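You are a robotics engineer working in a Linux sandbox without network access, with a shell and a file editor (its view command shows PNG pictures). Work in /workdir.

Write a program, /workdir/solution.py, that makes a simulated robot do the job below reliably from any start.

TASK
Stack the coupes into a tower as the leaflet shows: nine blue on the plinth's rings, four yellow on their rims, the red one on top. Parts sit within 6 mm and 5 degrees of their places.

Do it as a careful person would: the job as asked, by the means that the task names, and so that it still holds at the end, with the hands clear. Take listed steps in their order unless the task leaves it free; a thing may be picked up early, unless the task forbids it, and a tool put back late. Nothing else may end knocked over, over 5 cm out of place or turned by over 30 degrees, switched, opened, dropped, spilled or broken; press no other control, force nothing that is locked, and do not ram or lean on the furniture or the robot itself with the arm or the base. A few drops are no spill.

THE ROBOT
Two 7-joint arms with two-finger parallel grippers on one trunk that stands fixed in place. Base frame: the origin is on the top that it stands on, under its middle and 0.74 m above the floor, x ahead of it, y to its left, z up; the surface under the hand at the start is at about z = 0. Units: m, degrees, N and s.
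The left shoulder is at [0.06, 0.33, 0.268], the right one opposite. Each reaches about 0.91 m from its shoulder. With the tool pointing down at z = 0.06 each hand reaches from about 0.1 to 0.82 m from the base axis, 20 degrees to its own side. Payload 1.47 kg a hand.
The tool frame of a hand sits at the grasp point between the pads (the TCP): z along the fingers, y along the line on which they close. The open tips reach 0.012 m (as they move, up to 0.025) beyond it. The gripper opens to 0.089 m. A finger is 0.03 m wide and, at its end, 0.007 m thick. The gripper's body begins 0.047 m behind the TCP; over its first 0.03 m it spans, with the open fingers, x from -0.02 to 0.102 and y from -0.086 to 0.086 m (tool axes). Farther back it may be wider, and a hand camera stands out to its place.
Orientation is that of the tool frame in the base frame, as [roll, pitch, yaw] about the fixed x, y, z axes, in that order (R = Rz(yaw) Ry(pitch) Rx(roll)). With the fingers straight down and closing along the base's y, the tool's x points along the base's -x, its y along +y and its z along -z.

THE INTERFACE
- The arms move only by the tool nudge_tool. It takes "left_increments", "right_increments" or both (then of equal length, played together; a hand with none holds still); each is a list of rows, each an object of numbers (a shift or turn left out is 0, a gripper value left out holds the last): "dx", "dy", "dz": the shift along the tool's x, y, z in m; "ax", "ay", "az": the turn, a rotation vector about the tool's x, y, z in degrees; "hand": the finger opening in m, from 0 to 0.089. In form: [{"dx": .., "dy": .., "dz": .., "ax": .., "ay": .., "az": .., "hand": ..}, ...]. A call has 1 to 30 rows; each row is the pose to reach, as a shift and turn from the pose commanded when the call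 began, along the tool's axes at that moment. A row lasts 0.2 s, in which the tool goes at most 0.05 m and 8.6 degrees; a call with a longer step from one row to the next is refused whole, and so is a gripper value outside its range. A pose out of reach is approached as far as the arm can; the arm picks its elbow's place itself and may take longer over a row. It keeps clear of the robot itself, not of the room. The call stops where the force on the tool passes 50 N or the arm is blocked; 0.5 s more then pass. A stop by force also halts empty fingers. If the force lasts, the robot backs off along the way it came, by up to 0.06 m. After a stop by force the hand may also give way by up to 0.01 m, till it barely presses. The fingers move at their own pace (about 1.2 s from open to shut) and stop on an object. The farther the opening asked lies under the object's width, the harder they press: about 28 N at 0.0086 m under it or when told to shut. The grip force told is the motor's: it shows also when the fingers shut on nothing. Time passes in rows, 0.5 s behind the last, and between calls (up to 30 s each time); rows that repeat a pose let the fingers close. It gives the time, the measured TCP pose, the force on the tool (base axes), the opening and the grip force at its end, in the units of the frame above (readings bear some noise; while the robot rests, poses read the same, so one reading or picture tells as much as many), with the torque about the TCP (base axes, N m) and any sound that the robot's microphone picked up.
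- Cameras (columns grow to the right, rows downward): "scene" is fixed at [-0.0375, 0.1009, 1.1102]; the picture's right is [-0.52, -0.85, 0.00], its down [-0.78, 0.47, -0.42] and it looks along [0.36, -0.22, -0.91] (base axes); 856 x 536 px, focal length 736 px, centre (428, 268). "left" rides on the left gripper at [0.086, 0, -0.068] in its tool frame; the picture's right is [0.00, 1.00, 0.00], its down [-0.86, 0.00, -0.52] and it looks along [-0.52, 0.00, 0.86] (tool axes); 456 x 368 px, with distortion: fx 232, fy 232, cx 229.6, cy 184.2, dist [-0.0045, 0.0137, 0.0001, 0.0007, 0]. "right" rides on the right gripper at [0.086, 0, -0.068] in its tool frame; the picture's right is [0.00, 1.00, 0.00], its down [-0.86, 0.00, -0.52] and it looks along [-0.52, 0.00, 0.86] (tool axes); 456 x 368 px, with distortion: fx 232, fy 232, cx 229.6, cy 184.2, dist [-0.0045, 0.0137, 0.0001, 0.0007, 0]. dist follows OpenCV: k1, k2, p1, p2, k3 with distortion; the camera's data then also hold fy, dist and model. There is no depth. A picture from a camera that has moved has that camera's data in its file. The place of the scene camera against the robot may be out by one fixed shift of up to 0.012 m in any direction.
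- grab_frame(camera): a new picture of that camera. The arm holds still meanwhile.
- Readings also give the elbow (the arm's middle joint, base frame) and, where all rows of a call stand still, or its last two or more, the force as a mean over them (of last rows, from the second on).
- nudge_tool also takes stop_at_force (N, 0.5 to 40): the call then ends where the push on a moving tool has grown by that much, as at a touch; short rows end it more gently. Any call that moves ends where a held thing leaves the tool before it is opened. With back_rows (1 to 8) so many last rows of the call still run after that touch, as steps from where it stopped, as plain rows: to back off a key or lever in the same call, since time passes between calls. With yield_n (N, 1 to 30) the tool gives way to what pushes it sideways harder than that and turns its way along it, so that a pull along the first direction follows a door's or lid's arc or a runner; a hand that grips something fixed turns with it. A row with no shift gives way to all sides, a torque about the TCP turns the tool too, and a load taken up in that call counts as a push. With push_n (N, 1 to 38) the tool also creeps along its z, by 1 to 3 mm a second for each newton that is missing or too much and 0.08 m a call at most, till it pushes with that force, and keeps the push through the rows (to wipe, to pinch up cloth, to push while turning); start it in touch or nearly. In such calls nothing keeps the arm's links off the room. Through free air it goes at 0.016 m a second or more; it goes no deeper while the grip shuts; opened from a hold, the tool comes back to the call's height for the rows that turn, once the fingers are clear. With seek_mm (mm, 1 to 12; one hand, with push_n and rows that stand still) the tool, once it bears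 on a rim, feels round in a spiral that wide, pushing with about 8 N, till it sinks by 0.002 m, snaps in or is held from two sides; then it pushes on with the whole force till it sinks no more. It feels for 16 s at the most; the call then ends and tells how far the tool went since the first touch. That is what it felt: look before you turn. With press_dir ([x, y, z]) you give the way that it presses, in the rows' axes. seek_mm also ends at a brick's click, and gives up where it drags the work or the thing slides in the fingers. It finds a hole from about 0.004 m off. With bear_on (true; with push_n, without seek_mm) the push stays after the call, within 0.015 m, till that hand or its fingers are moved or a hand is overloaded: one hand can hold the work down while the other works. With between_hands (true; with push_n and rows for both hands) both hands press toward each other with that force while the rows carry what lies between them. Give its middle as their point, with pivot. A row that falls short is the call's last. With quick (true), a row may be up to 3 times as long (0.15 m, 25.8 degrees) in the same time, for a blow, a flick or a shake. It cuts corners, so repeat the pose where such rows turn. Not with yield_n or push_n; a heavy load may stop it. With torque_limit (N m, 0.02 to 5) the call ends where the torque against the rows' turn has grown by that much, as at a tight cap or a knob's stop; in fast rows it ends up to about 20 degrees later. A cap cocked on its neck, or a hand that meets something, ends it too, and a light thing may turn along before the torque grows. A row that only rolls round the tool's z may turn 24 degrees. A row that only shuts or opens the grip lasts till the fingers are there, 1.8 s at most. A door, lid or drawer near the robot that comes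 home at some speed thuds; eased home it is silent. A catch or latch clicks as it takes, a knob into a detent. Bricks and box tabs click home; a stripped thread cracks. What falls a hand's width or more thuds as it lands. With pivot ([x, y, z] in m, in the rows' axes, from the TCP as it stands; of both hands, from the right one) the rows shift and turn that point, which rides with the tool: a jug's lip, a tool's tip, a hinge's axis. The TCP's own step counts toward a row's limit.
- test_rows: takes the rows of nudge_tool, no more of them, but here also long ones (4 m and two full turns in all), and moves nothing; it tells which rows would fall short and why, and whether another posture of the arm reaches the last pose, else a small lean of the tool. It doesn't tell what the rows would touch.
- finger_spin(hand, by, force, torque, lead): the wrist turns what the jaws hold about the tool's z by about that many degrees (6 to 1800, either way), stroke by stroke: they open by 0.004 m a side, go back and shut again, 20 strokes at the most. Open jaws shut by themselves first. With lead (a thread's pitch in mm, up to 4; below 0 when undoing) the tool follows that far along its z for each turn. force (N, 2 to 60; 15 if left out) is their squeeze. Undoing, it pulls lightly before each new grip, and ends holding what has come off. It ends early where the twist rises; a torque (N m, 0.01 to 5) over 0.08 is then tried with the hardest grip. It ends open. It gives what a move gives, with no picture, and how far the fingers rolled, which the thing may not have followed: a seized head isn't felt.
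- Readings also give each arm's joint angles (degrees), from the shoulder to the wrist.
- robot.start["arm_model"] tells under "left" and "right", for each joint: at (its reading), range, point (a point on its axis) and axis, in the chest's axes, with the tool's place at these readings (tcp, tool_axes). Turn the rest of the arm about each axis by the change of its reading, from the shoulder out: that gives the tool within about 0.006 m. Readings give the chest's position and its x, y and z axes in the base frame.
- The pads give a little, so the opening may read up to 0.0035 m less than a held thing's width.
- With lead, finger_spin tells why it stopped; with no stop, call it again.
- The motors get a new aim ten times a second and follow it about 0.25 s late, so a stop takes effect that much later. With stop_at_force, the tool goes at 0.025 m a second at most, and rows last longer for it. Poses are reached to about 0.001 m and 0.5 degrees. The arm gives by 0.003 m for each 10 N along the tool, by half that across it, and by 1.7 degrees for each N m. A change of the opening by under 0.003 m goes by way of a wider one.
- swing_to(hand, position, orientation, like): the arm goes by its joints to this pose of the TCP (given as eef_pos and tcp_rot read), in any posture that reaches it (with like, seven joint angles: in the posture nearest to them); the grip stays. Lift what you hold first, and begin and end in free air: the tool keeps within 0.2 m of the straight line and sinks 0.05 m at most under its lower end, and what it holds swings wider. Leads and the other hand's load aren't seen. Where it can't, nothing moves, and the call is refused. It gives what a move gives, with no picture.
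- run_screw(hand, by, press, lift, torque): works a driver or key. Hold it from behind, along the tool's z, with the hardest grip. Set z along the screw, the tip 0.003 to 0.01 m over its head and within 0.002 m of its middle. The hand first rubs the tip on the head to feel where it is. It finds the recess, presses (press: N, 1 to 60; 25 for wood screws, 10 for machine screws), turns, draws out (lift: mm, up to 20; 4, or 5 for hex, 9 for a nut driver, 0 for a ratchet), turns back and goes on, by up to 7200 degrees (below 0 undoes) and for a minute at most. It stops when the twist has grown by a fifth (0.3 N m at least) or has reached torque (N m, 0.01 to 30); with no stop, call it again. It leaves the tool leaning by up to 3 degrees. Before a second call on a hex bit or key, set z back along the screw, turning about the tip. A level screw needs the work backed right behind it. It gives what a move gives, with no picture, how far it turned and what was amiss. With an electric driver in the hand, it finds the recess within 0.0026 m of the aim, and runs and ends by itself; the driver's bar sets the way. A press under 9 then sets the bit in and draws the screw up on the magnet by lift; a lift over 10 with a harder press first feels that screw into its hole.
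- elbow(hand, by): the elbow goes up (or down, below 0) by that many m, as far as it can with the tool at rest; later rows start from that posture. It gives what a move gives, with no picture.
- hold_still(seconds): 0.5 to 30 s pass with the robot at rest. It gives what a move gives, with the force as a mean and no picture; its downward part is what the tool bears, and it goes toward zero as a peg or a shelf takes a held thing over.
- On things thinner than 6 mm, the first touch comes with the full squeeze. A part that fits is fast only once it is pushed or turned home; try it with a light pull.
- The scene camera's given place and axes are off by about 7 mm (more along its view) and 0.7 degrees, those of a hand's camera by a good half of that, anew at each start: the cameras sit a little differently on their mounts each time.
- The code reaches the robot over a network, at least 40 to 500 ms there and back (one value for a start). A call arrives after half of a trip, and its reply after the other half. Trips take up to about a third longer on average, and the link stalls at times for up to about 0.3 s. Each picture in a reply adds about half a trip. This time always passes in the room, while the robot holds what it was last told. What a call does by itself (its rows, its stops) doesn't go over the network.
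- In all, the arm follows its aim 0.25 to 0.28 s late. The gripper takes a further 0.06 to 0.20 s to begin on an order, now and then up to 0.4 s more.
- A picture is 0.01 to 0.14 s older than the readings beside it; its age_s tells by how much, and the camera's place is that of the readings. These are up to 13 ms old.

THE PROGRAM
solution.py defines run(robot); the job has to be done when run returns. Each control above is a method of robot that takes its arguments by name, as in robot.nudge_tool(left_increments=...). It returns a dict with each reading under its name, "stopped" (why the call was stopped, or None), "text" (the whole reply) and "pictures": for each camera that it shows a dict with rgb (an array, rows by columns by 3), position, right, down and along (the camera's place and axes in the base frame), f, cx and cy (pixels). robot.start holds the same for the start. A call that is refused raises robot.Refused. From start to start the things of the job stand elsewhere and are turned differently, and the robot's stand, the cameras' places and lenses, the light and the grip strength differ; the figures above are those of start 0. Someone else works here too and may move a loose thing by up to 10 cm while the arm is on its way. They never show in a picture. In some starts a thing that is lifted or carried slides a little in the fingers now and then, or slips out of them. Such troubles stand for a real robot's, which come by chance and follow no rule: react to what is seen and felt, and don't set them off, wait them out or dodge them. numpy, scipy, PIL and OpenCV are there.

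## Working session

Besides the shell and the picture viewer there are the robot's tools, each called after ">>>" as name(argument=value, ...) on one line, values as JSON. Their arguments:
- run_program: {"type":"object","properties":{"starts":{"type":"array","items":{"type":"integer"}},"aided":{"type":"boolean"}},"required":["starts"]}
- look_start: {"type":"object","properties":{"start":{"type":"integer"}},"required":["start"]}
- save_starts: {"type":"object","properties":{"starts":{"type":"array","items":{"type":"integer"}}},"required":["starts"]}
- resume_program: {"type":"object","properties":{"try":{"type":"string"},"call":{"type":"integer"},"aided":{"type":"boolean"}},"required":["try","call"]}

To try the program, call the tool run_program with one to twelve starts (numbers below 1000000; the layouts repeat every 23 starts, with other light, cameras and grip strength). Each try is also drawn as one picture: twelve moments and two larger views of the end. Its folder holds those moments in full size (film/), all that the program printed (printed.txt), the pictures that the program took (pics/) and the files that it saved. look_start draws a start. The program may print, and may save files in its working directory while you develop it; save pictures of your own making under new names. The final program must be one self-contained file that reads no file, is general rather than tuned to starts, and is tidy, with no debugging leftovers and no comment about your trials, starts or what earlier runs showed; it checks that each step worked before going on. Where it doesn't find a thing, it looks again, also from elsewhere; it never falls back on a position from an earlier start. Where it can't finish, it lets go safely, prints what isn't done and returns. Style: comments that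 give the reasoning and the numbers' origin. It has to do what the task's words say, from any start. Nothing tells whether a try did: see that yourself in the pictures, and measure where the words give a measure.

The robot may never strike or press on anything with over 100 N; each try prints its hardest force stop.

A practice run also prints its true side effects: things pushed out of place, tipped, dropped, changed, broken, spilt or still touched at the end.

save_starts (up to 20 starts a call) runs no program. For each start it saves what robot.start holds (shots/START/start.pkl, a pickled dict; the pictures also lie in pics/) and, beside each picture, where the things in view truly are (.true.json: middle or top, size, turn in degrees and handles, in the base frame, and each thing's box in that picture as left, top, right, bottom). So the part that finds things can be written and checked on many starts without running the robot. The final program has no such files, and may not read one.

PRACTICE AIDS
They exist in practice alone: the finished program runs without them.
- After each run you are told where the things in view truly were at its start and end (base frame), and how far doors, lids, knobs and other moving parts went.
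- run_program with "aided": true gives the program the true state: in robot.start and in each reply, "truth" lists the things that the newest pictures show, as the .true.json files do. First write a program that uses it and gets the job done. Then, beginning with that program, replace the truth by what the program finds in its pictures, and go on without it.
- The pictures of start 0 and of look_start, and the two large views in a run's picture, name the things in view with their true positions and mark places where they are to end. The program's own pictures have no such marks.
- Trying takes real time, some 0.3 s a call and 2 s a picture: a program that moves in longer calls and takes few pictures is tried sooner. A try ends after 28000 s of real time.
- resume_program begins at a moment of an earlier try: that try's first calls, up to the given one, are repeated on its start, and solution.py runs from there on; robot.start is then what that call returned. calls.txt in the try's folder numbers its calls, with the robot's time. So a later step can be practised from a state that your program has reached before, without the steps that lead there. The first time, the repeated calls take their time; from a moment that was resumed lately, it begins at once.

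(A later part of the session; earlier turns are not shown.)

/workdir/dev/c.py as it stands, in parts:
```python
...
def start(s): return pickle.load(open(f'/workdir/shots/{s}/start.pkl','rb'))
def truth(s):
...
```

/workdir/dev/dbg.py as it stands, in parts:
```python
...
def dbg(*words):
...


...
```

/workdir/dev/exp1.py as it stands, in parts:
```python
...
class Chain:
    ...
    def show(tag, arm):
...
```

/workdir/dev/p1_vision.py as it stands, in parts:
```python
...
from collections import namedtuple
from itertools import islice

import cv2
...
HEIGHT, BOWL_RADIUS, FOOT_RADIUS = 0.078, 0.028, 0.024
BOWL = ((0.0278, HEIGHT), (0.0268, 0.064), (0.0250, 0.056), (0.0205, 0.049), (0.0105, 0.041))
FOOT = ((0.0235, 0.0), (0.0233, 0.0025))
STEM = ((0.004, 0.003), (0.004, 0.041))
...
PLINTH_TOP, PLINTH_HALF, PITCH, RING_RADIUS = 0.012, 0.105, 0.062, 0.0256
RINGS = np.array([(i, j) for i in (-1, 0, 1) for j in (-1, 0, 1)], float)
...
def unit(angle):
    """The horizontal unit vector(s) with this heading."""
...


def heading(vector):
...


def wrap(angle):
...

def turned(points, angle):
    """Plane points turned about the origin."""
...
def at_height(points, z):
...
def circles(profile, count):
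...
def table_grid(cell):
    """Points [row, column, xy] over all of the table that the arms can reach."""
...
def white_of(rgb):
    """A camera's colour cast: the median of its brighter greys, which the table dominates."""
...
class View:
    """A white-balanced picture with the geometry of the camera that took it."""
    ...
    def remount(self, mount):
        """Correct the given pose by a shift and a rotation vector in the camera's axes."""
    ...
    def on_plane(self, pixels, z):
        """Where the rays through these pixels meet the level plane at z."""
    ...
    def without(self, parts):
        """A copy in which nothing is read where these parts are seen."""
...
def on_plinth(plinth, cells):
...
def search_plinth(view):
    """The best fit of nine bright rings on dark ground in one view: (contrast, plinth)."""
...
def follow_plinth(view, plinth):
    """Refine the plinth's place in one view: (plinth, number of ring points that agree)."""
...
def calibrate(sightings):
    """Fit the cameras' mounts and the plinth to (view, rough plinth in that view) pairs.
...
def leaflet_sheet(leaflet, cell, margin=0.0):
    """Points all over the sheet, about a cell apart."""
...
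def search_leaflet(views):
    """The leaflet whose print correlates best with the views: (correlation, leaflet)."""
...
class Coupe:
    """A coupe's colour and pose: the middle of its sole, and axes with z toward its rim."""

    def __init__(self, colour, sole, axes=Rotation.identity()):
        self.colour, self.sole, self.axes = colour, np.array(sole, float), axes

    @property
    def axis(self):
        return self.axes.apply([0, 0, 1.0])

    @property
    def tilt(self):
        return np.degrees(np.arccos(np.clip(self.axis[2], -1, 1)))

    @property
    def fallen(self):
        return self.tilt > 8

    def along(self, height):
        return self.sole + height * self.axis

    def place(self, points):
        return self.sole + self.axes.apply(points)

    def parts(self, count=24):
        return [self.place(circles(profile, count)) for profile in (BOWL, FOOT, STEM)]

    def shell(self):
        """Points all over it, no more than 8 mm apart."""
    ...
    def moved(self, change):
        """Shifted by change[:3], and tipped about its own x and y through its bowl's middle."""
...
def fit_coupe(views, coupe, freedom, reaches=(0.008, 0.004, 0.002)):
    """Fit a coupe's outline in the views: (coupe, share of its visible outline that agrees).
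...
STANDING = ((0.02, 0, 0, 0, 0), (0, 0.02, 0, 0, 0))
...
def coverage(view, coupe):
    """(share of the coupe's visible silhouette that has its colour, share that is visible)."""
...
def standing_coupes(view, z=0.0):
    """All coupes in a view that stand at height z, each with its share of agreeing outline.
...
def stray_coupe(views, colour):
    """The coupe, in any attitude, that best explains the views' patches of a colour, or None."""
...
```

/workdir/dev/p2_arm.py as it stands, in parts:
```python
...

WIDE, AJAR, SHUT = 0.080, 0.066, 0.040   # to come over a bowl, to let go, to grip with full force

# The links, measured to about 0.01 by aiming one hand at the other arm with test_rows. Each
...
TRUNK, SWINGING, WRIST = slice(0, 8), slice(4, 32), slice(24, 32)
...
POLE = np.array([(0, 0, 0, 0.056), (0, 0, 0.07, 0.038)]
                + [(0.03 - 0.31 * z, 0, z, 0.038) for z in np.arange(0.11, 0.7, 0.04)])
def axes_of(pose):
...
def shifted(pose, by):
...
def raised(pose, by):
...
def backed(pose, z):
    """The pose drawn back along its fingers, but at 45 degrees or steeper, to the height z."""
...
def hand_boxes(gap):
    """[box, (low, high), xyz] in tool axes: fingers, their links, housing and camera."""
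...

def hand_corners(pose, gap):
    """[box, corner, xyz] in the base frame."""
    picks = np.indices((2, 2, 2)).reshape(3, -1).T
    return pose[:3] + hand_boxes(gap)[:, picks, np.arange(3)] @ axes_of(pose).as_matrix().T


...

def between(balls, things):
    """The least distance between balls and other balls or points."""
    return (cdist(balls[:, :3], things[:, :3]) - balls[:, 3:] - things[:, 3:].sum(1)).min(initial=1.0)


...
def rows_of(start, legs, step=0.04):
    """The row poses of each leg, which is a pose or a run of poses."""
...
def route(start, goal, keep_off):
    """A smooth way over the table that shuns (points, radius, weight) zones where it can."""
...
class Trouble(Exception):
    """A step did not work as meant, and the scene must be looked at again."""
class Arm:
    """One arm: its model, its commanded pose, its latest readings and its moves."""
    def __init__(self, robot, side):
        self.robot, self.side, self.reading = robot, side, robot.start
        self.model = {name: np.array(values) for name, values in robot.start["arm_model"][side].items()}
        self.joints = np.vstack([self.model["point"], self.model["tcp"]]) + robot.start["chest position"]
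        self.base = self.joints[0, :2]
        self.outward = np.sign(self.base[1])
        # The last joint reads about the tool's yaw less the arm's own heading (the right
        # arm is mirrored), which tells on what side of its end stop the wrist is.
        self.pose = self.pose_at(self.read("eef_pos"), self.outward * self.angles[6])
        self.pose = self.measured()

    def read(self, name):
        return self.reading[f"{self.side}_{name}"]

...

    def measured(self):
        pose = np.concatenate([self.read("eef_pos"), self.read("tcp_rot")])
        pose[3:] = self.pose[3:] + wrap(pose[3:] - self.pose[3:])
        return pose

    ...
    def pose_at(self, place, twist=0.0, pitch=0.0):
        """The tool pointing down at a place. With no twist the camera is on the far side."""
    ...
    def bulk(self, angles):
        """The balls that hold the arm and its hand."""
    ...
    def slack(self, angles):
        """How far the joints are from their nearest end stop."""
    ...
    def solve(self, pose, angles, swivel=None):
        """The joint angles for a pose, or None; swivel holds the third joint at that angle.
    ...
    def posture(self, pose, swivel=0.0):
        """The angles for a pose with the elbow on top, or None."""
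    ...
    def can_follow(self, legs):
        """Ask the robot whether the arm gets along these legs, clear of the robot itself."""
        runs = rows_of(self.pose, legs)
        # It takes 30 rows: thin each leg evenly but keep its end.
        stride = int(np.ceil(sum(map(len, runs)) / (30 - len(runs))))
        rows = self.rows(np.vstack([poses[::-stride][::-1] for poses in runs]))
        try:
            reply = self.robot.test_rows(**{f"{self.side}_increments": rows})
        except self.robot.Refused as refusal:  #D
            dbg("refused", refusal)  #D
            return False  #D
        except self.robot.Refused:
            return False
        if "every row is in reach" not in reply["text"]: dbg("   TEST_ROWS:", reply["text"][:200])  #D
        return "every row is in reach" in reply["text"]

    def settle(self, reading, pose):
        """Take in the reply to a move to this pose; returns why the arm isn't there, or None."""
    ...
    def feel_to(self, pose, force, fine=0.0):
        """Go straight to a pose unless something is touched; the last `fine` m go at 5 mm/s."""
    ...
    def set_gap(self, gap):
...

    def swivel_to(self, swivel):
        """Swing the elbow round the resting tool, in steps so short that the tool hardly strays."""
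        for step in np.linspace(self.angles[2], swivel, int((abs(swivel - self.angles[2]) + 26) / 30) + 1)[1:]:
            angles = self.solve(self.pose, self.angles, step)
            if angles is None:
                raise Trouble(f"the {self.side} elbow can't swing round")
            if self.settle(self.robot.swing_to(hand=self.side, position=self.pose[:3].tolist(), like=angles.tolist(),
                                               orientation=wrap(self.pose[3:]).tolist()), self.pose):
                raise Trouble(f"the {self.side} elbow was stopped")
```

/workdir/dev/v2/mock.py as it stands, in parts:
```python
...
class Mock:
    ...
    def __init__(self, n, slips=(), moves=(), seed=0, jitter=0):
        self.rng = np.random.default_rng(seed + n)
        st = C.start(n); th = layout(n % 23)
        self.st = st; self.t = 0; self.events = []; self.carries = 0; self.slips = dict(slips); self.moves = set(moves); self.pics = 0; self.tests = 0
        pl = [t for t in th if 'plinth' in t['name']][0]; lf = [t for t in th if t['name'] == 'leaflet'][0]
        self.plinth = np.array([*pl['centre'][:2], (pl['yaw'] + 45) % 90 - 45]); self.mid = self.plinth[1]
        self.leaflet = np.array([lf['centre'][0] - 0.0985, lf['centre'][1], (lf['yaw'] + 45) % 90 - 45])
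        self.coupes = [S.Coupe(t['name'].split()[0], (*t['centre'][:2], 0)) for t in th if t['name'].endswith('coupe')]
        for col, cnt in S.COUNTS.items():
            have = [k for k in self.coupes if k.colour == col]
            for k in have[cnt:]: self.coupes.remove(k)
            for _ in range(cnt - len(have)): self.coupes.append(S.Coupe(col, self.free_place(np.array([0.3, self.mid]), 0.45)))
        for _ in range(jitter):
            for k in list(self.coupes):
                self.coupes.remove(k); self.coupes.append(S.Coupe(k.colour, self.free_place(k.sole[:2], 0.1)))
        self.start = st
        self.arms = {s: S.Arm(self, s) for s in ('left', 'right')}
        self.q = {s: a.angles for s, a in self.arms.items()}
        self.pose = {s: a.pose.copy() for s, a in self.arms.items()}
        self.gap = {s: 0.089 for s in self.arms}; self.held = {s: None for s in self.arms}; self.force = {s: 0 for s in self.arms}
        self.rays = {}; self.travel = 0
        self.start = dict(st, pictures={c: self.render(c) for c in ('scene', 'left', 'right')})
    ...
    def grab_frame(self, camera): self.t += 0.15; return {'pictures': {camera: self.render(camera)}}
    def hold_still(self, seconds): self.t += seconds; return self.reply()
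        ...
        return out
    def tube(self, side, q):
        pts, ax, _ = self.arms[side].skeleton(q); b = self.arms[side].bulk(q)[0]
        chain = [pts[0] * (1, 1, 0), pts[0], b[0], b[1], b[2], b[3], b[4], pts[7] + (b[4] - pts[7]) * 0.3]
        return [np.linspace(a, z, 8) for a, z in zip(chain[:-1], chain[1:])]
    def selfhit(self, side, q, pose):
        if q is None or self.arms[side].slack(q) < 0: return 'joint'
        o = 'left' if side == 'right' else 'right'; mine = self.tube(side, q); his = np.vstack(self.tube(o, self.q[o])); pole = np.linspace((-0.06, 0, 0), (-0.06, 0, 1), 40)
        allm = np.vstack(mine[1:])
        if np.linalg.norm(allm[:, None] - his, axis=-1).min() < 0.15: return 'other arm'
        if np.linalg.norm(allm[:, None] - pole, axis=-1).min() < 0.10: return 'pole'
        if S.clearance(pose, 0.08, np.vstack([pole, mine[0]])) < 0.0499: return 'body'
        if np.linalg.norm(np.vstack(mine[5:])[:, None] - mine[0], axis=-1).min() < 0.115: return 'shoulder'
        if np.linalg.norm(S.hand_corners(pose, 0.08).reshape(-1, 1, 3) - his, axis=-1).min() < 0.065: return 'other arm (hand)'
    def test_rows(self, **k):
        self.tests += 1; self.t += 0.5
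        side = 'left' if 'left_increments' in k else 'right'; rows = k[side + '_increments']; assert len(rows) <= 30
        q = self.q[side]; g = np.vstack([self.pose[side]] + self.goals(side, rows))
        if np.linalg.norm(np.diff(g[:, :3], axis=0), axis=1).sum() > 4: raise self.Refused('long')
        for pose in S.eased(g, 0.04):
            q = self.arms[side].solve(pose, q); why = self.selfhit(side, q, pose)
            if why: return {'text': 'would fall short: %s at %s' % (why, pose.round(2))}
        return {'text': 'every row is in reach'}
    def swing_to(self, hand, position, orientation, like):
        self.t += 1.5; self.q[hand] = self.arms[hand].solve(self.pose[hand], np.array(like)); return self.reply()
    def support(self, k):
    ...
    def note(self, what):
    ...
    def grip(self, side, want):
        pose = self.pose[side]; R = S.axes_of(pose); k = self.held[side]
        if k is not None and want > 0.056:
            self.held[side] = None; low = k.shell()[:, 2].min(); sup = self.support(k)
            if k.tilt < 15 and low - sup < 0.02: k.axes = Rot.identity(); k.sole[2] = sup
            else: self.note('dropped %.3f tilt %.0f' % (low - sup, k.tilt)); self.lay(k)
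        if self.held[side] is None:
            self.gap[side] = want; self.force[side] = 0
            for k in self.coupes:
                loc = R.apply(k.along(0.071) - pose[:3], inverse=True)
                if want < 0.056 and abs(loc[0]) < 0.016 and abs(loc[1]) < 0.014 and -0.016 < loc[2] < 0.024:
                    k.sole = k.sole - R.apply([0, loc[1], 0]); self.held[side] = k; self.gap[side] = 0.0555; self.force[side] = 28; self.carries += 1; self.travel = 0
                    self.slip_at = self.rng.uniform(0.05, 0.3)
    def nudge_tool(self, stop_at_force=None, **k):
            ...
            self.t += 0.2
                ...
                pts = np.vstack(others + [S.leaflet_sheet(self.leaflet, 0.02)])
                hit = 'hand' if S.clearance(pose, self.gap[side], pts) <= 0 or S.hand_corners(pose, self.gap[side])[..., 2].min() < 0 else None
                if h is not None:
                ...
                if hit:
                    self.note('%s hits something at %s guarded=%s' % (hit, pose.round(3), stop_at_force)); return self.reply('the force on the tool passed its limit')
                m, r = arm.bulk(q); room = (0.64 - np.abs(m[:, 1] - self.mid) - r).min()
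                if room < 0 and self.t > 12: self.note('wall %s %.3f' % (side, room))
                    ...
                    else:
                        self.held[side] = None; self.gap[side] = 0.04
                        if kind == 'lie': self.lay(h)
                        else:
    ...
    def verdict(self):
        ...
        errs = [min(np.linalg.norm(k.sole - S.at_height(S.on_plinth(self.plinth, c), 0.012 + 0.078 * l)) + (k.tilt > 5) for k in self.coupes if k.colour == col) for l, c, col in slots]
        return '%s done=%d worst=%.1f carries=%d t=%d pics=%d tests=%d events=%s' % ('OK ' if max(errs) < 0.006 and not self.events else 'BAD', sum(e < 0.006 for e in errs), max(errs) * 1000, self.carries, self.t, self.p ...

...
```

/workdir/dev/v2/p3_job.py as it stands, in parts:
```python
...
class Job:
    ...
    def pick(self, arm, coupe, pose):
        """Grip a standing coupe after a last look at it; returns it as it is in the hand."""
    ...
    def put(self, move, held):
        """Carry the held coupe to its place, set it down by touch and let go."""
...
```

View /workdir/start0/pics/000_scene.png

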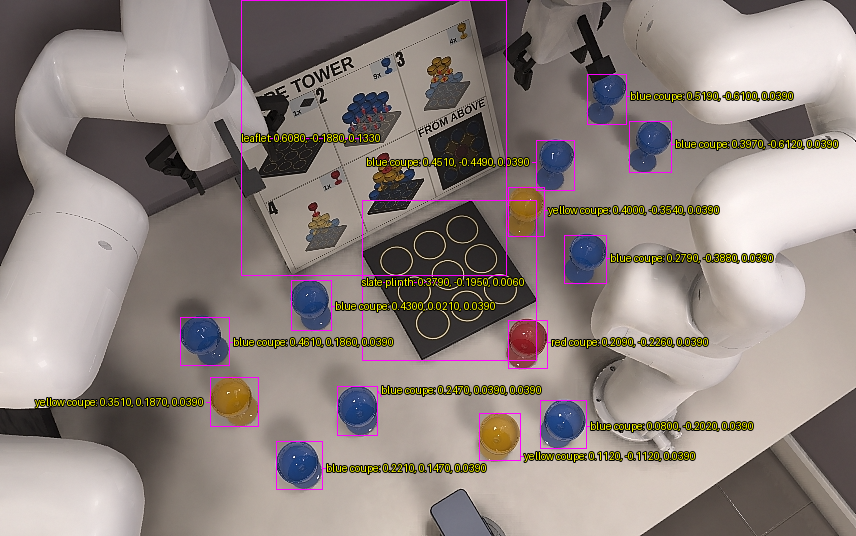

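```bash
cd /workdir/dev && cat > /tmp/t_first.py <<'EOF'
import sys, types
sys.dont_write_bytecode=True
sys.path.insert(0,'/workdir/dev')
import numpy as np, c as C
src=open('/workdir/dev/p1_vision.py').read()+open('/workdir/dev/p2_arm.py').read()
S=types.ModuleType('S'); exec(src,S.__dict__)
def layout(L):
    th=[]
    for k in (L,L+23,L+46):
        if k<63: th+=C.truth(k)
    return th
out=[]
for n in range(int(sys.argv[1]),63,2):
    st=C.start(n); th=layout(n%23)
    pl=[t for t in th if 'plinth' in t['name']][0]; lf=[t for t in th if t['name']=='leaflet'][0]
    views=[]
    for cam,p in st['pictures'].items():
        v=S.View(cam,p,S.white_of(p['rgb']),np.zeros(6))
        if cam!='scene': v.clear[int(0.82*len(v.clear)):]=0
        views.append(v)
    sc,l=S.search_leaflet(views); ps,p=max((S.search_plinth(v) for v in views),key=lambda h:h[0])
    print(n,'pl',np.round(pl['centre'][:2],2),'lf',np.round([lf['centre'][0]-0.0985,lf['centre'][1]],2),'leaf %.2f'%sc,np.round((l[:2]-[lf['centre'][0]-0.0985,lf['centre'][1]])*1000).astype(int),'plinth %.2f'%ps,np.round((p[:2]-pl['centre'][:2])*1000).astype(int),'z',round(st['left_eef_pos'][2],2),round(st['right_eef_pos'][2],2))
EOF
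export OMP_NUM_THREADS=1 OPENBLAS_NUM_THREADS=1; (python3 /tmp/t_first.py 0 > /tmp/f0.txt & python3 /tmp/t_first.py 1 > /tmp/f1.txt; wait); sort -n /tmp/f0.txt /tmp/f1.txt | awk 'NR<=23 || /plinth 0.[01]/ || /leaf 0.[012]/'
```

```text
0 pl [ 0.38 -0.2 ] lf [ 0.51 -0.19] leaf 0.62 [-7  8] plinth 0.30 [-13  11] z 0.34 0.26
1 pl [ 0.25 -0.15] lf [ 0.51 -0.22] leaf 0.53 [-8  9] plinth 0.26 [-8 21] z 0.25 0.35
2 pl [0.26 0.02] lf [0.53 0.05] leaf 0.63 [ 3 -3] plinth 0.30 [ 7 -8] z 0.31 0.28
3 pl [ 0.22 -0.1 ] lf [ 0.49 -0.07] leaf 0.54 [  4 -18] plinth 0.33 [ -7 -12] z 0.33 0.33
4 pl [ 0.25 -0.  ] lf [ 0.52 -0.02] leaf 0.60 [-13  -2] plinth 0.35 [-10   3] z 0.32 0.33
5 pl [0.2  0.14] lf [0.52 0.1 ] leaf 0.58 [3 4] plinth 0.21 [ 1 16] z 0.33 0.26
6 pl [0.22 0.14] lf [0.51 0.1 ] leaf 0.45 [0 0] plinth 0.41 [3 3] z 0.34 0.34
7 pl [0.3  0.01] lf [ 0.53 -0.  ] leaf 0.62 [4 4] plinth 0.28 [6 7] z 0.33 0.26
8 pl [ 0.22 -0.13] lf [ 0.47 -0.17] leaf 0.56 [ 0 -7] plinth 0.33 [0 8] z 0.3 0.34
9 pl [0.3 0. ] lf [ 0.52 -0.  ] leaf 0.48 [-5 -3] plinth 0.26 [-3 -2] z 0.28 0.26
10 pl [ 0.34 -0.01] lf [ 0.52 -0.08] leaf 0.62 [-6  0] plinth 0.31 [-11   9] z 0.34 0.24
11 pl [ 0.3  -0.15] lf [ 0.51 -0.15] leaf 0.41 [ 3 -2] plinth 0.34 [28 -9] z 0.34 0.3
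12 pl [ 0.3 -0.2] lf [ 0.52 -0.19] leaf 0.42 [-2 10] plinth 0.29 [  1 -12] z 0.27 0.3
13 pl [ 0.23 -0.08] lf [ 0.46 -0.02] leaf 0.58 [2 4] plinth 0.36 [ -5 -10] z 0.27 0.26
14 pl [ 0.34 -0.1 ] lf [ 0.52 -0.09] leaf 0.53 [-2 -1] plinth 0.30 [-10   1] z 0.32 0.22
15 pl [ 0.29 -0.02] lf [0.53 0.06] leaf 0.60 [ 3 -6] plinth 0.32 [ 4 -2] z 0.24 0.33
16 pl [ 0.3  -0.02] lf [ 0.52 -0.04] leaf 0.48 [-5  3] plinth 0.36 [10 19] z 0.34 0.26
17 pl [ 0.38 -0.  ] lf [0.52 0.01] leaf 0.61 [-6  1] plinth 0.34 [ -5 -12] z 0.35 0.27
18 pl [0.37 0.09] lf [0.51 0.11] leaf 0.54 [5 6] plinth 0.29 [15  0] z 0.24 0.27
19 pl [0.22 0.03] lf [ 0.52 -0.15] leaf 0.49 [-1  2] plinth 0.28 [11  0] z 0.27 0.26
20 pl [0.2  0.06] lf [0.51 0.1 ] leaf 0.56 [2 5] plinth 0.28 [ 5 21] z 0.34 0.32
21 pl [ 0.24 -0.15] lf [ 0.48 -0.18] leaf 0.58 [6 3] plinth 0.27 [ 9 10] z 0.24 0.35
22 pl [ 0.26 -0.  ] lf [0.5  0.04] leaf 0.64 [-6  7] plinth 0.28 [-11   0] z 0.27 0.34
24 pl [ 0.25 -0.15] lf [ 0.51 -0.22] leaf 0.62 [0 5] plinth 0.14 [56 -3] z 0.27 0.26
27 pl [ 0.25 -0.  ] lf [ 0.52 -0.02] leaf 0.54 [-5 -2] plinth 0.18 [ 10 -41] z 0.34 0.32
```

```bash
cd /workdir/dev && python3 - <<'EOF'
import re
s=open('p2_arm.py').read()
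s=s.replace('''WIDE, AJAR, SHUT = 0.080, 0.066, 0.040   # to come over a bowl, to let go, to grip with full force
''','''# Open, the fingers clear a bowl by 7 mm and its neighbours in the tower by 6 mm. Shut is far
# enough under a bowl's width for the full grip force.
OPEN, SHUT = 0.070, 0.040
''')
old=s[s.index('def hand_corners('):s.index('def between(')]
new='''def hand_corners(pose, gap=OPEN):
    """[box, corner, xyz] in the base frame."""
    picks = np.indices((2, 2, 2)).reshape(3, -1).T
    return pose[:3] + hand_boxes(gap)[:, picks, np.arange(3)] @ axes_of(pose).as_matrix().T


def hand_depth(pose):
    """How far the hand reaches under its TCP."""
    return pose[2] - hand_corners(pose)[..., 2].min()


def clearance(pose, things, boxes=hand_boxes(OPEN)):
    """The least distance, up to 0.05, between the open hand and these points or balls."""
    local, radii = (things[:, :3] - pose[:3]) @ axes_of(pose).as_matrix(), things[:, 3:].sum(1)
    near = (np.abs(local - (0.03, 0, -0.065)) < np.add.outer(radii, (0.125, 0.14, 0.14))).all(1)
    outside = np.maximum(np.maximum(boxes[:, 0] - local[near, None], local[near, None] - boxes[:, 1]), 0)
    return (np.linalg.norm(outside, axis=-1) - radii[near, None]).min(initial=0.05)


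def carried(coupe, start, goal):
    """Where a coupe in the hand gets to when the tool goes from one pose to another."""
    turn = axes_of(goal) * axes_of(start).inv()
    return Coupe(coupe.colour, goal[:3] + turn.apply(coupe.sole - start[:3]), turn * coupe.axes)


'''
s=s.replace(old,new)
s=s.replace('''        self.pose = self.measured()

    def read(''','''        self.pose = self.measured()
        self.load = None

    def read(''')
s=s.replace('''    def measured(self):
''','''    @property
    def held(self):
        """The coupe in the hand, where it is now. The load is that coupe in the tool's frame."""
        return self.load and carried(self.load, np.zeros(6), self.pose)

    @held.setter
    def held(self, coupe):
        self.load = coupe and carried(coupe, self.pose, np.zeros(6))

    def measured(self):
''')
old=s[s.index('    def swivel_to('):]
new='''    def swivel_to(self, swivel):
        """Swing the elbow round the resting tool, in steps so short that the tool hardly strays."""
        for step in np.linspace(self.angles[2], swivel, int((abs(swivel - self.angles[2]) + 26) / 30) + 1)[1:]:
            angles = self.solve(self.pose, self.angles, step)
            if angles is None:
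                raise Trouble(f"the {self.side} elbow can't swing round")
            stopped = self.settle(self.robot.swing_to(hand=self.side, position=self.pose[:3].tolist(), like=angles.tolist(),
                                                      orientation=wrap(self.pose[3:]).tolist()), self.pose)
            if stopped:
                raise Trouble(f"the {self.side} elbow stopped: {stopped}")
'''
s=s.replace(old,new)
s=s.replace('''        try:
            reply = self.robot.test_rows(**{f"{self.side}_increments": rows})
        except self.robot.Refused as refusal:  #D
            dbg("refused", refusal)  #D
            return False  #D
        except self.robot.Refused:
            return False
''','''        reply = self.robot.test_rows(**{f"{self.side}_increments": rows})
''')
open('p2_arm.py','w').write(s)
s=open('p1_vision.py').read()
s=s.replace("from itertools import islice\n","from itertools import islice, product\n")
open('p1_vision.py','w').write(s)
EOF
cat > p3_scene.py <<'EOF'


# ---------------------------------------------------------------- what is known of the scene

COUNTS = {"blue": 9, "yellow": 4, "red": 1}
CLOSE_ENOUGH = 0.0035   # of the 6 mm allowed; the rest is left for the error of measuring it


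class Slot:
    """A place in the tower, by its level and its cell in pitches from the plinth's middle."""

    def __init__(self, colour, level, cell):
        self.colour, self.level, self.cell = colour, level, np.array(cell, float)
        self.coupe = None

    def __str__(self):
        return f"{self.colour} at {self.cell.tolist()}"


class Scene:
    """What the cameras have shown: plinth, leaflet, the tower so far and the loose coupes."""

    def __init__(self, robot, arms):
        self.robot = robot
        pictures = robot.start["pictures"]
        self.white = {camera: white_of(picture["rgb"]) for camera, picture in pictures.items()}
        self.mounts = {camera: np.zeros(6) for camera in pictures}
        self.first_views = [self.view(arm, pictures) for arm in (None, *arms)]
        self.leaflet = search_leaflet(self.first_views)[1]
        self.plinth = None
        self.slots = ([Slot("blue", 0, cell) for cell in RINGS]
                      + [Slot("yellow", 1, cell / 2) for cell in RINGS if cell.all()] + [Slot("red", 2, (0, 0))])
        self.loose = []

    def coupes(self, but=None):
        return [coupe for coupe in self.loose + [slot.coupe for slot in self.slots] if coupe and coupe is not but]

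    def missing(self):
        seen = [coupe.colour for coupe in self.coupes()]
        return [colour for colour, count in COUNTS.items() if seen.count(colour) < count]

    def gaps(self):
        return [slot for slot in self.slots if not slot.coupe]

    def sole_of(self, slot):
        return at_height(on_plinth(self.plinth, slot.cell), PLINTH_TOP + slot.level * HEIGHT)

    def off_plinth(self, places):
        """How far these places lie outside the plinth's edge."""
        return np.abs(turned(places[..., :2] - self.plinth[:2], -self.plinth[2])).max(-1) - PLINTH_HALF

    def points(self, coupes):
        """Points all over these coupes and the leaflet."""
        return np.concatenate([coupe.shell() for coupe in coupes] + [leaflet_sheet(self.leaflet, 0.012, margin=0.01)])

    # ------------------------------------------------------------ looking

    def view(self, arm, pictures):
        camera = arm.side if arm else "scene"
        view = View(camera, pictures[camera], self.white[camera], self.mounts[camera])
        if arm:
            view = view.without(hand_corners(arm.pose, arm.read("finger_gap"))[:2])
            # The finger links and the housing fill the picture's lower edge.
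            view.clear[int(0.82 * len(view.clear)):] = 0
        return view

    def look(self, arm=None):
        """A new view from this arm's hand, or from the scene camera."""
        return self.view(arm, self.robot.grab_frame(camera=arm.side if arm else "scene")["pictures"])

    def apart(self, view, coupe):
        """The view less the places where known coupes of the same colour would blur an outline."""
        return view.without([part for other in self.coupes(but=coupe) if other.colour == coupe.colour
                             and np.linalg.norm(other.sole - coupe.sole) > 0.03 for part in other.parts()])

    def unexplained(self, view):
        """The view less the leaflet and the known coupes."""
        return view.without([leaflet_sheet(self.leaflet, 0.05, margin=0.01)]
                            + [part for coupe in self.coupes() for part in coupe.parts(margin=0.003)])

    def resting(self, view, coupe, reaches=(0.008, 0.004, 0.002)):
        """Fit a coupe that rests at a known height and tilt: (coupe, share of agreeing outline)."""
        spin = coupe.axes.apply([0, 0, 10.0], inverse=True)[:2]
        return fit_coupe([self.apart(view, coupe)], coupe, (*STANDING, (0, 0, 0, *spin)), reaches)

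    def note_coupes(self, view):
        """Bring the list of coupes that stand on the table up to date with a view."""
        for coupe in list(self.loose):
            coloured, visible = coverage(view.without([part for other in self.coupes(but=coupe)
                                                       for part in other.parts()]), coupe)
            # In the scene camera's view an arm may hide it.
            if view.camera != "scene" and visible > 0.7 and coloured < 0.3:
                dbg("  gone", coupe.colour, coupe.sole.round(3))  #D
                self.loose.remove(coupe)
        for coupe, share in standing_coupes(view):
            behind = turned(coupe.sole[:2] - self.leaflet[:2], -self.leaflet[2])
            if share < 0.55 or self.off_plinth(coupe.sole) < 0 or (behind[0] > -0.02 and abs(behind[1]) < 0.22):
                continue
            known = [other for other in self.loose if np.linalg.norm(other.along(0.04) - coupe.along(0.04)) < 0.045]
            if known and (view.camera == "scene" or known[0].fallen):
                continue
            if not known: dbg("  new", coupe.colour, coupe.sole.round(3), view.camera, round(share, 2))  #D
            self.loose = [other for other in self.loose if other not in known] + [coupe]

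    def note_strays(self, views):
        """Add the missing coupes that have fallen over or stand on the plinth, as two views show."""
        for colour in self.missing():
            coupe = stray_coupe([self.unexplained(view) for view in views], colour)
            if coupe and not coupe.fallen:
                z = min((0, PLINTH_TOP, PLINTH_TOP + HEIGHT, PLINTH_TOP + 2 * HEIGHT), key=lambda z: abs(z - coupe.sole[2]))
                coupe = Coupe(colour, at_height(coupe.along(0.06)[:2], z))
            if coupe:
                dbg("  stray", colour, coupe.along(0.039).round(4), round(coupe.tilt), round(heading(coupe.axis)))  #D
                self.loose.append(coupe)

    def hints(self, view):
        """Places on the table that patches of a missing colour point to."""
        view = self.unexplained(view)
        for colour in self.missing():
            patches = cv2.medianBlur(np.uint8(view.tint[colour] * view.clear > 0.5), 5)
            thickness = cv2.distanceTransform(patches, cv2.DIST_L2, 3)
            if thickness.max() > 3:
                row, column = np.unravel_index(thickness.argmax(), thickness.shape)
                yield view.on_plane(np.array([[column, row]], float), BOWL_RADIUS)[0]


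# ---------------------------------------------------------------- getting about

OVER = 0.025                       # room under a travelling hand or foot; a coupe may slide down a little
LOW = PLINTH_TOP + HEIGHT + OVER   # so this is the least height at which either travels
WALLS = 0.61                       # the room's walls stand at least this far to each side of the plinth
SWIVELS = (0, -25, 25, -50, 50)    # of the elbow, as the third joint's angle

# A way's steps are legs and, between them, swivels of the elbow or None.
Way = namedtuple("Way", "steps angles")


class Pilot:
    """Finds and follows ways that keep an arm off the robot itself, the room and the things.

    Where rows would lead an arm into the robot, it swings its elbow aside with no regard
    for the walls. So every way is first tried on the model.
    """

    def __init__(self, arms, scene):
        self.arms, self.scene = arms, scene
        self.homes, self.at_home, self.strains = {}, set(), {}

    def other(self, arm):
        return self.arms[arm is self.arms[0]]

    def beside(self, arm, parked):
        """The balls of the pole and of the other arm, as it stands or as it would when parked."""
        other = self.other(arm)
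        return np.vstack([POLE, other.bulk(self.homes[other][1] if parked and other in self.homes else other.angles)])

    def spare(self, arm, pose, angles, beside):
        """What is left over the margins to the robot itself, the room and the joints' ends."""
        balls, corners = arm.bulk(angles), hand_corners(pose).reshape(-1, 3)
        robot = min(between(balls[SWINGING], beside) - 0.008, between(balls[WRIST], balls[TRUNK]) - 0.006,
                    clearance(pose, np.vstack([beside, balls[TRUNK]])) - 0.003)
        # The plinth stands within 0.2 of the robot's middle, which has to do till it is found.
        middle, half = (0.0, WALLS - 0.2) if self.scene.plinth is None else (self.scene.plinth[1], WALLS)
        x, y, z, radius = (np.vstack([balls[SWINGING], at_height(corners, 0)]) - (self.scene.leaflet[0], middle, 0, 0)).T
        # There is a wall on the right, one behind the leaflet, and on the left a cabinet
        # beside the table's far half.
        room = (np.min([half + y, 0.19 - x, np.maximum(half - y, (-0.30 - x) * (radius > 0) - (radius == 0))], 0) - radius).min()
        return np.array([robot, min(room, (z - radius).min() * 10 - 0.02), (arm.slack(angles) - 4) / 500])

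    def strain(self, arm, pose):
        """A cost for holding a pose: 0 if that is easy, infinite if the arm can't."""
        key = (arm.side, *pose.round(3))
        if key not in self.strains:
            self.strains[key], beside = np.inf, self.beside(arm, parked=True)
            for swivel in SWIVELS:
                angles = arm.posture(pose, swivel)
                if angles is None and swivel == 0:
                    break
                if angles is not None and (spare := self.spare(arm, pose, angles, beside)).min() > 0:
                    self.strains[key] = np.maximum(1 - spare / 0.03, 0).sum() + abs(swivel) / 50
                    break
        return self.strains[key]

    def find_homes(self):
        """Give each arm the resting pose and angles that leave the most room round the plinth."""
        for arm in self.arms:
            options = []
            for angle, reach, swivel in product(range(-20, 101, 10), (0.30, 0.36, 0.42), SWIVELS):
                pose = arm.pose_at(at_height(arm.base + reach * unit(angle * arm.outward), 0.36))
                angles = arm.posture(pose, swivel)
                if angles is not None and self.spare(arm, pose, angles, POLE).min() > 0.015:
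                    balls = arm.bulk(angles)
                    gaps = np.linalg.norm(balls[:, :2] - self.scene.plinth[:2], axis=1) - balls[:, 3]
                    options.append((np.exp(-gaps / 0.1).sum() * (1 + abs(swivel) / 150), pose, angles))
            if options:
                self.homes[arm] = min(options, key=lambda option: option[0])[1:]
                dbg("home", arm.side, *(v.round(2) for v in self.homes[arm]))  #D

    def crossing(self, arm, start, goal, coupes, loaded, higher, beside):
        """Poses from over the start to over the goal, round what is too tall to pass over."""
        under = max(hand_depth(start), hand_depth(goal), (HEIGHT - 0.006) * loaded)
        floor = max(LOW + under, min(start[2], goal[2])) + higher

        def height(place):
            """Each end's own height holds till hand and load are clear of what stands there."""
            return max(floor, *(end[2] - max(np.linalg.norm(place[:2] - end[:2]) - 0.18, 0) for end in (start, goal)))

        first, last = backed(start, height(start)), backed(goal, height(goal))
        sheet = leaflet_sheet(self.scene.leaflet, 0.04)
        tops = np.array([coupe.along(HEIGHT) for coupe in coupes]).reshape(-1, 3)
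        # An arm can't fold close to its base, and the hand sweeps 0.11 round its TCP.
        zones = [([arm.base], 0.30, 60), (beside, 0.25, 60), (sheet[sheet[:, 2] > floor - under - OVER], 0.08, 200),
                 (sheet[sheet[:, 2] > floor], 0.14, 200), (tops[tops[:, 2] + 0.01 > floor - under], 0.15, 200)]
        if loaded:
            # Should the load slip, it had better not land on another coupe.
            zones += [(tops, 0.09, 4), (tops[tops[:, 2] > HEIGHT + 0.005], 0.11, 10)]
        places = route(first, last, zones)
        share = np.append(0, np.cumsum(np.linalg.norm(np.diff(places, axis=0), axis=1) + 1e-9))
        share /= share[-1]
        poses = first + share[:, None] * (last - first)
        poses[1:-1, :3] = np.reshape([(*place, height(place)) for place in places[1:-1]], (-1, 3))
        # The wrist's own twist changes evenly, so it never passes its end stop.
        poses[:, 5] = arm.bearing(poses) + arm.twist(first) + share * (arm.twist(last) - arm.twist(first))
        return poses

    def course(self, arm, pose, angles, swivel, legs, beside, points):
        """The angles after a swivel (or None) and some legs; None if the arm has no room."""
        def spare():
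            return np.append(self.spare(arm, pose, angles, beside), between(arm.bulk(angles)[SWINGING], points) - 0.015)

        stations = [] if swivel is None else [(pose, angle) for angle in np.linspace(angles[2], swivel, 6)[1:]]
        stations += [(row, None) for run in rows_of(pose, legs) for row in run]
        # A way out of a tight spot may be as tight as the spot, but not get tight again.
        least = np.minimum(spare() - 0.003, 0)
        for pose, angle in stations:
            angles = arm.solve(pose, angles, angle)
            if angles is None or ((left := spare()) < least).any():
                self.why = ("reach" if angles is None else left.round(3), pose.round(2))  #D
                return None
            least = np.clip(left - 0.006, least, 0)
        return angles

    @staticmethod
    def room(pose, points, load, start):
        """The least distance between these points and the hand or the load that it took up at start."""
        return min(clearance(pose, points), carried(load, start, pose).clearance(points) if load else 1.0)

    def plan(self, arm, start, angles, goal, coupes, load=None, then=(), parked=False):
        """A way between two poses, past these coupes, that lets the legs `then` follow; or None."""
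        points, beside = self.scene.points(coupes), self.beside(arm, parked)
        for higher in (0, 0.07, 0.15):
            across = self.crossing(arm, start, goal, coupes, bool(load), higher, beside)
            rooms = [min(self.room(pose, points, load, start) for pose in run)
                     for run in rows_of(start, [across[0], across, goal, *then])]
            if rooms[0] < min(self.room(start, points, load, start), 0.001) or min(rooms[1:]) < 0.001:
                self.why = ("things", np.round(rooms, 3))  #D
                continue
            way = Way([], angles)
            for pose, legs in ((start, [across[0]]), (across[0], [across]), (across[-1], [goal, *then])):
                # Rows leave the elbow a little further out each time round; the tool strays
                # some millimetres while that is undone.
                swivels = [None, *SWIVELS] if abs(way.angles[2]) < 40 else [0, None, *SWIVELS[1:]]
                for swivel in swivels if self.room(pose, points, load, start) > 0.02 else [None]:
                    after = self.course(arm, pose, way.angles, swivel, legs, beside, points[::7])
                    if after is not None:
                        way = Way(way.steps + [swivel, legs[0]], after)
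                        break
                else:
                    break
            else:
                return way
        return None

    def passable(self, arm, legs):
        """Whether the arm and its load get along these legs from where they are."""
        points = self.scene.points(self.scene.coupes())
        return (all(self.room(pose, points, arm.held, arm.pose) > 0.0005 for run in rows_of(arm.pose, legs) for pose in run)
                and self.course(arm, arm.pose, arm.angles, None, legs, self.beside(arm, False), points[::7]) is not None)

    def follow(self, arm, steps):
        """Go along a way's steps, with the legs between two swivels in one move."""
        self.at_home.discard(arm)
        legs = []
        for step in [*(step for step in steps if step is not None), None]:
            if np.ndim(step):
                if np.abs((step - (np.vstack(legs)[-1] if legs else arm.pose)) / (1, 1, 1, 500, 500, 500)).max() > 0.001:
                    legs.append(step)
                continue
            if legs and not arm.can_follow(legs):
                raise Trouble(f"the {arm.side} arm would fall short")
            arm.move(*legs, step=0.04 if arm.load else 0.048, gap=None if arm.load else OPEN)
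            legs = []
            if step is not None:
                arm.swivel_to(step)

    def travel(self, arm, pose):
        """Take the empty hand to a pose, if there is a way."""
        way = self.plan(arm, arm.pose, arm.angles, pose, self.scene.coupes())
        if way:
            self.follow(arm, way.steps)
        else: dbg("   no way", arm.side, pose.round(2), *self.why)  #D
        return bool(way)

    def park(self, arm):
        """Take an arm home, if there is a way; returns whether it is there."""
        if arm in self.homes and arm not in self.at_home and self.travel(arm, self.homes[arm][0]):
            swivel, points = self.homes[arm][1][2], self.scene.points([])
            if self.course(arm, arm.pose, arm.angles, swivel, [], self.beside(arm, False), points[::7]) is not None:
                arm.swivel_to(swivel)
            self.at_home.add(arm)
        return arm in self.at_home

    def make_way_for(self, arm):
        """Park the other arm; if this one is in its way, this one goes home first."""
        if not self.park(self.other(arm)) and not arm.load and self.park(arm):
            self.park(self.other(arm))

    def go(self, arm, pose):
        """Take the empty hand to a pose with the other arm out of the way, if it can get there."""
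        if self.strain(arm, pose) == np.inf:
            return False
        self.make_way_for(arm)
        return self.travel(arm, pose)
EOF
cat > p4_job.py <<'EOF'


# ---------------------------------------------------------------- choosing the next move

GRIP_HEIGHT = HEIGHT - 0.010   # there the pads cover the bowl's straight wall
CRAMPED = 0.215                # nearer to its own base than this, an arm can't point straight down
PITCHES = (0, 20, -20, 32, -32, 44, -44, -55)   # further down, the camera would meet the table

Move = namedtuple("Move", "arm coupe pick put sole slot")


def grip_pose(coupe, pitch, yaw):
    """The tool round a bowl, 5 mm toward the camera and so away from the neighbours in the tower."""
    pose = np.array([*coupe.along(GRIP_HEIGHT), 180.0, pitch, yaw])
    return shifted(pose, axes_of(pose).apply((0.005, 0, -0.004)))


def upright_at(pose, coupe, sole):
    """The tool pose that stands the coupe, held as it is at `pose`, upright on `sole`."""
    turn = Rotation.align_vectors([0, 0, 1.0], coupe.axis)[0]
    angles = (turn * axes_of(pose)).as_euler("xyz", degrees=True)
    return np.concatenate([sole + turn.apply(pose[:3] - coupe.sole), pose[3:] + wrap(angles - pose[3:])])


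def over(pick):
    """The pose from which a coupe gets a last look, with the whole hand over the rims."""
    return backed(pick, max(LOW + hand_depth(pick), pick[2] + 0.06))


def alike(move, other):
    return (move.arm is other.arm and np.linalg.norm(move.pick[:3] - other.pick[:3]) < 0.02
            and np.abs(move.pick[4:] - other.pick[4:]).sum() < 25
            and np.linalg.norm(move.sole - other.sole) < 0.05 and abs(move.put[5] - other.put[5]) < 30)


class Planner:
    """Chooses which arm takes which coupe where, and with what grip."""

    def __init__(self, arms, scene, pilot):
        self.arms, self.scene, self.pilot = arms, scene, pilot
        self.failed, self.spots_used = [], []
        # Bowls stand 6 mm apart, too close for a finger. So each level grows from one corner
        # along a diagonal, with the fingers across it and the camera ahead, where it sees the
        # foot on bare slate. Take the diagonal that suits the arms best.
        fronts = [cell for cell in RINGS if cell.all()]
        tables = [self.slot_costs(front) for front in fronts]
        scores = [table.min(0).sum() + 0.1 * table.sum() + abs(wrap(scene.plinth[2] + heading(front))) / 45
                  for front, table in zip(fronts, tables)]
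        self.front, costs = fronts[np.argmin(scores)], tables[np.argmin(scores)]
        self.can_fill = {arm: {slot for slot, cost in zip(scene.slots, row) if cost < 20} for arm, row in zip(arms, costs)}
        dbg("front", self.front, np.round(scores, 1), "\n", costs.round(1))  #D

    def slot_costs(self, front):
        """[arm, slot]: the cost of the best put if the tower grows toward this corner, 20 if there is none."""
        self.front, costs = front, []
        for slot in self.scene.slots:
            coupe = Coupe(slot.colour, self.scene.sole_of(slot))
            points = self.scene.points([Coupe(other.colour, self.scene.sole_of(other)) for other in self.scene.slots
                                        if self.precedes(other, slot)])
            costs.append([min([cost for cost, _ in self.slot_puts(arm, coupe, grip_pose(coupe, 0, 0), slot, points)], default=20)
                          for arm in self.arms])
        return np.transpose(costs)

    def precedes(self, slot, other):
        return slot.level < other.level or (slot.level == other.level and slot is not other
                                            and ((other.cell - slot.cell) * self.front >= 0).all())

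    def next_slots(self):
        gaps = self.scene.gaps()
        return [slot for slot in gaps if not any(self.precedes(other, slot) for other in gaps)]

    @property
    def ahead(self):
        return self.scene.plinth[2] + heading(self.front)

    def entry(self, move):
        """The pose in which the coupe is measured before it goes in: up a little, and ahead."""
        return shifted(move.put, (*(0.02 * unit(self.ahead) * bool(move.slot)), OVER))

    # ------------------------------------------------------------ grips

    def ranked(self, arm, poses, points):
        """(cost, pose) of those poses that the arm can hold with its hand off these points."""
        points = points[np.linalg.norm(points[:, :2] - poses[0][:2], axis=1) < 0.3]
        for pose in poses:
            # The wrist ends at 175 degrees, and near that the elbow swings wide.
            if abs(arm.twist(pose)) < 140 and (room := clearance(pose, points)) > 0.002 and self.pilot.strain(arm, pose) < np.inf:
                yield 0.005 / min(room, 0.02) + self.pilot.strain(arm, pose), pose

    def picks(self, arm, coupe, pitch, points):
        bearing = arm.bearing(coupe.sole)
        if coupe.fallen:
            # The fingers must close square to its axis.
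            twists = wrap(heading(coupe.axis) + np.array([0, 180]) - bearing)
        elif self.scene.off_plinth(coupe.sole) < 0:
            twists = wrap(self.ahead + np.arange(0, 360, 15) - bearing)
        else:
            twists = np.arange(-135, 136, 15)
        return self.ranked(arm, [grip_pose(coupe, pitch, bearing + twist) for twist in twists], points)

    def puts(self, arm, coupe, pick, sole, twists, points):
        pose = upright_at(pick, coupe, sole)
        return self.ranked(arm, [np.array([*(sole[:2] + turned(pose[:2] - sole[:2], yaw - pose[5])), *pose[2:5], yaw])
                                 for yaw in arm.bearing(sole) + np.asarray(twists)], points)

    def slot_puts(self, arm, coupe, pick, slot, points):
        sole = self.scene.sole_of(slot)
        twists = wrap(self.ahead - arm.bearing(sole) + np.array([0, -20, 20, -40, 40, -60, 60, 180]))
        return [(cost + abs(wrap(pose[5] - self.ahead)) / 30, pose) for cost, pose in self.puts(arm, coupe, pick, sole, twists, points)]

    def grasps(self, arm, coupe, pitches, points):
        """Lists of (cost, pose) picks; those in one list all hold the coupe in the same way."""
        if arm.load:
            yield [(0.0, arm.pose)]
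            return
        for pitch in pitches:
            picks = list(self.picks(arm, coupe, pitch, points))
            if coupe.fallen:
                # Standing it up turns the hand by its tilt, which must leave the hand above it.
                yield from ([pick] for pick in picks if axes_of(pick[1]).apply([0, 0, -1.0]) @ coupe.axis > 0.3)
            elif picks:
                yield picks

    def pairings(self, arm, coupe, picks, puts):
        """A few unlike combinations of (cost, pose) picks and (cost, pose, sole, slot) puts."""
        options = [(pick_cost + put_cost + (abs(arm.twist(pick) - arm.twist(put)) + abs(arm.twist(pick) - arm.twist(arm.pose))) / 300,
                    Move(arm, coupe, pick, put, sole, slot)) for pick_cost, pick in picks for put_cost, put, sole, slot in puts]
        tried = []
        for _, move in sorted(options, key=lambda option: option[0]):
            if len(tried) < 4 and not any(alike(move, other) for other in tried + self.failed):
                tried.append(move)
                yield move

    # ------------------------------------------------------------ moves

    def into_tower(self, coupes, arms, pitches=(0,)):
        """Moves that bring one of these coupes straight into the tower, best first."""
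        slots = self.next_slots()

        def effort(pair):
            """Near coupes first, with the nearer arm and few changes of arm. An arm that can
            fill only some slots goes first, lest its coupes have to be handed over."""
            arm, coupe = pair
            return (np.linalg.norm(coupe.sole[:2] - self.scene.plinth[:2]) + 0.4 * (arm in self.pilot.at_home)
                    + 3 * max(arm.reach(coupe.sole) - self.pilot.other(arm).reach(coupe.sole), 0)
                    - any(slot.colour == coupe.colour and slot not in self.can_fill[arm] for slot in self.scene.gaps()))

        for arm, coupe in sorted(product(arms, coupes), key=effort):
            if coupe.colour == slots[0].colour and not coupe.fallen:
                points = self.scene.points(self.scene.coupes(but=coupe))
                for picks in self.grasps(arm, coupe, pitches, points):
                    # The slots nearest the arm's base are best left to the other arm.
                    yield from self.pairings(arm, coupe, picks, [
                        (cost - arm.reach(pose), pose, self.scene.sole_of(slot), slot)
                        for slot in slots for cost, pose in self.slot_puts(arm, coupe, picks[0][1], slot, points)])

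    def free_spots(self, arm, coupe, taker, shunned):
        """Soles on the bare table, nearest first, where the taker can grip a coupe from above."""
        scene, spots = self.scene, table_grid(0.03).reshape(-1, 2)
        good = ((scene.off_plinth(spots) > 0.06) & (np.abs(spots[:, 1] - scene.plinth[1]) < WALLS - 0.14)
                & (spots[:, 0] > 0.12) & (spots[:, 0] < scene.leaflet[0] - 0.06)
                & (np.maximum(arm.reach(spots), taker.reach(spots)) < 0.68)
                & (np.min([each.reach(spots) for each in self.arms], 0) > CRAMPED + 0.03))
        for place, room in ([(other.along(0.04), 0.085 + 0.04 * other.fallen) for other in scene.coupes(but=coupe)]
                            + [(place, 0.17) for place in shunned] + [(place, 0.02) for place in self.spots_used]):
            good &= np.linalg.norm(spots - place[:2], axis=1) > room
        points, chosen = scene.points(scene.coupes(but=coupe)), []
        for spot in sorted(at_height(spots[good], 0), key=lambda spot: np.linalg.norm(spot - coupe.sole)):
            if all(np.linalg.norm(spot - other) > 0.05 for other in chosen):
                chosen.append(spot)
                if any(self.picks(taker, Coupe(coupe.colour, spot), 0, points)):
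                    yield spot

    def aside(self, coupe, arms, shunned=()):
        """Moves that stand a coupe on the table, where an arm that can build with it can get it."""
        points = self.scene.points(self.scene.coupes(but=coupe))
        slots = ([slot for slot in self.next_slots() if slot.colour == coupe.colour]
                 or [slot for slot in self.scene.gaps() if slot.colour == coupe.colour])
        for arm in sorted(arms, key=lambda arm: arm.reach(coupe.sole)):
            for taker in sorted((arm, self.pilot.other(arm)), key=lambda taker: -len(self.can_fill[taker] & set(slots))):
                spots = None
                for picks in self.grasps(arm, coupe, PITCHES, points):
                    if spots is None:
                        spots = list(islice(self.free_spots(arm, coupe, taker, shunned), 12))
                    yield from self.pairings(arm, coupe, picks, [
                        (cost + 4 * np.linalg.norm(spot - coupe.sole), pose, spot, None) for spot in spots
                        for cost, pose in self.puts(arm, coupe, picks[0][1], spot, np.arange(-135, 136, 45), points)])

    def awkward(self, coupe):
        """Whether a coupe has fallen, is on the plinth, or can't be gripped from straight above."""
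        points = self.scene.points(self.scene.coupes(but=coupe))
        return (coupe.fallen or self.scene.off_plinth(coupe.sole) < 0.02
                or not any(any(self.picks(arm, coupe, 0, points)) for arm in sorted(self.arms, key=lambda arm: arm.reach(coupe.sole))))

    def clearing(self, place, spared, shunned):
        """Moves that take away the loose coupes round a place, but for the spared ones."""
        near = sorted((coupe for coupe in self.scene.loose if coupe not in spared and np.linalg.norm(coupe.sole[:2] - place[:2]) < 0.16),
                      key=lambda coupe: np.linalg.norm(coupe.sole - place))
        yield from self.into_tower(near, self.arms)
        for coupe in near:
            yield from self.aside(coupe, self.arms, shunned)

    def moves(self):
        """All moves that help, the most urgent first."""
        scene = self.scene
        # The tower could later bar the way to the awkward coupes, so they come out first.
        awkward = sorted(filter(self.awkward, scene.loose), key=lambda coupe: (
            -coupe.sole[2].round(2), min(self.arms, key=lambda arm: arm.reach(coupe.sole)) in self.pilot.at_home))
        shunned = [coupe.sole for coupe in awkward]
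        for arm in self.arms:
            if arm.load:
                yield from self.into_tower([arm.held], [arm])
                yield from self.aside(arm.held, [arm], shunned)
                return
        for coupe in awkward:
            yield from self.into_tower([coupe], self.arms)
            yield from self.aside(coupe, self.arms, [other.sole for other in awkward if other is not coupe])
        for coupe in awkward:
            yield from self.clearing(coupe.sole, awkward, shunned)
        yield from self.into_tower(scene.loose, self.arms)
        wanted = [coupe for coupe in scene.loose if coupe.colour == self.next_slots()[0].colour]
        if any(self.can_fill[arm] & set(self.next_slots()) for arm in self.arms):
            # No arm that can fill the slot gets to a coupe for it: hand one over.
            for coupe in sorted(wanted, key=lambda coupe: -np.linalg.norm(coupe.sole[:2] - scene.plinth[:2])):
                if not any(np.linalg.norm(coupe.sole - spot) < 0.01 for spot in self.spots_used[-1:]):
                    yield from self.aside(coupe, self.arms, shunned)
        yield from self.into_tower(wanted, self.arms, PITCHES[1:5])
        for slot in self.next_slots():
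            yield from self.clearing(scene.sole_of(slot), [], [scene.sole_of(slot)])

    def ways(self, move, parked):
        """The ways to the coupe and on to its place, if the arm can also get home from there."""
        arm, plan, others = move.arm, self.pilot.plan, self.scene.coupes(but=move.coupe)
        fetch = (Way([], arm.angles) if arm.load else
                 plan(arm, arm.pose, arm.angles, over(move.pick), others + [move.coupe], then=[move.pick], parked=parked))
        carry = fetch and plan(arm, move.pick, fetch.angles, self.entry(move), others, move.coupe, [move.put], parked)
        if carry and (arm not in self.pilot.homes or plan(arm, move.put, carry.angles, self.pilot.homes[arm][0],
                                                          others + [Coupe(move.coupe.colour, move.sole)], parked=True)):
            return fetch, carry
        dbg("  no", "leave" if carry else "carry" if fetch else "fetch", arm.side, move.coupe.sole.round(3), round(arm.twist(move.pick)), round(move.pick[4]), "->", move.sole.round(3), round(arm.twist(move.put)), *self.pilot.why)  #D
        return None

    def choose(self):
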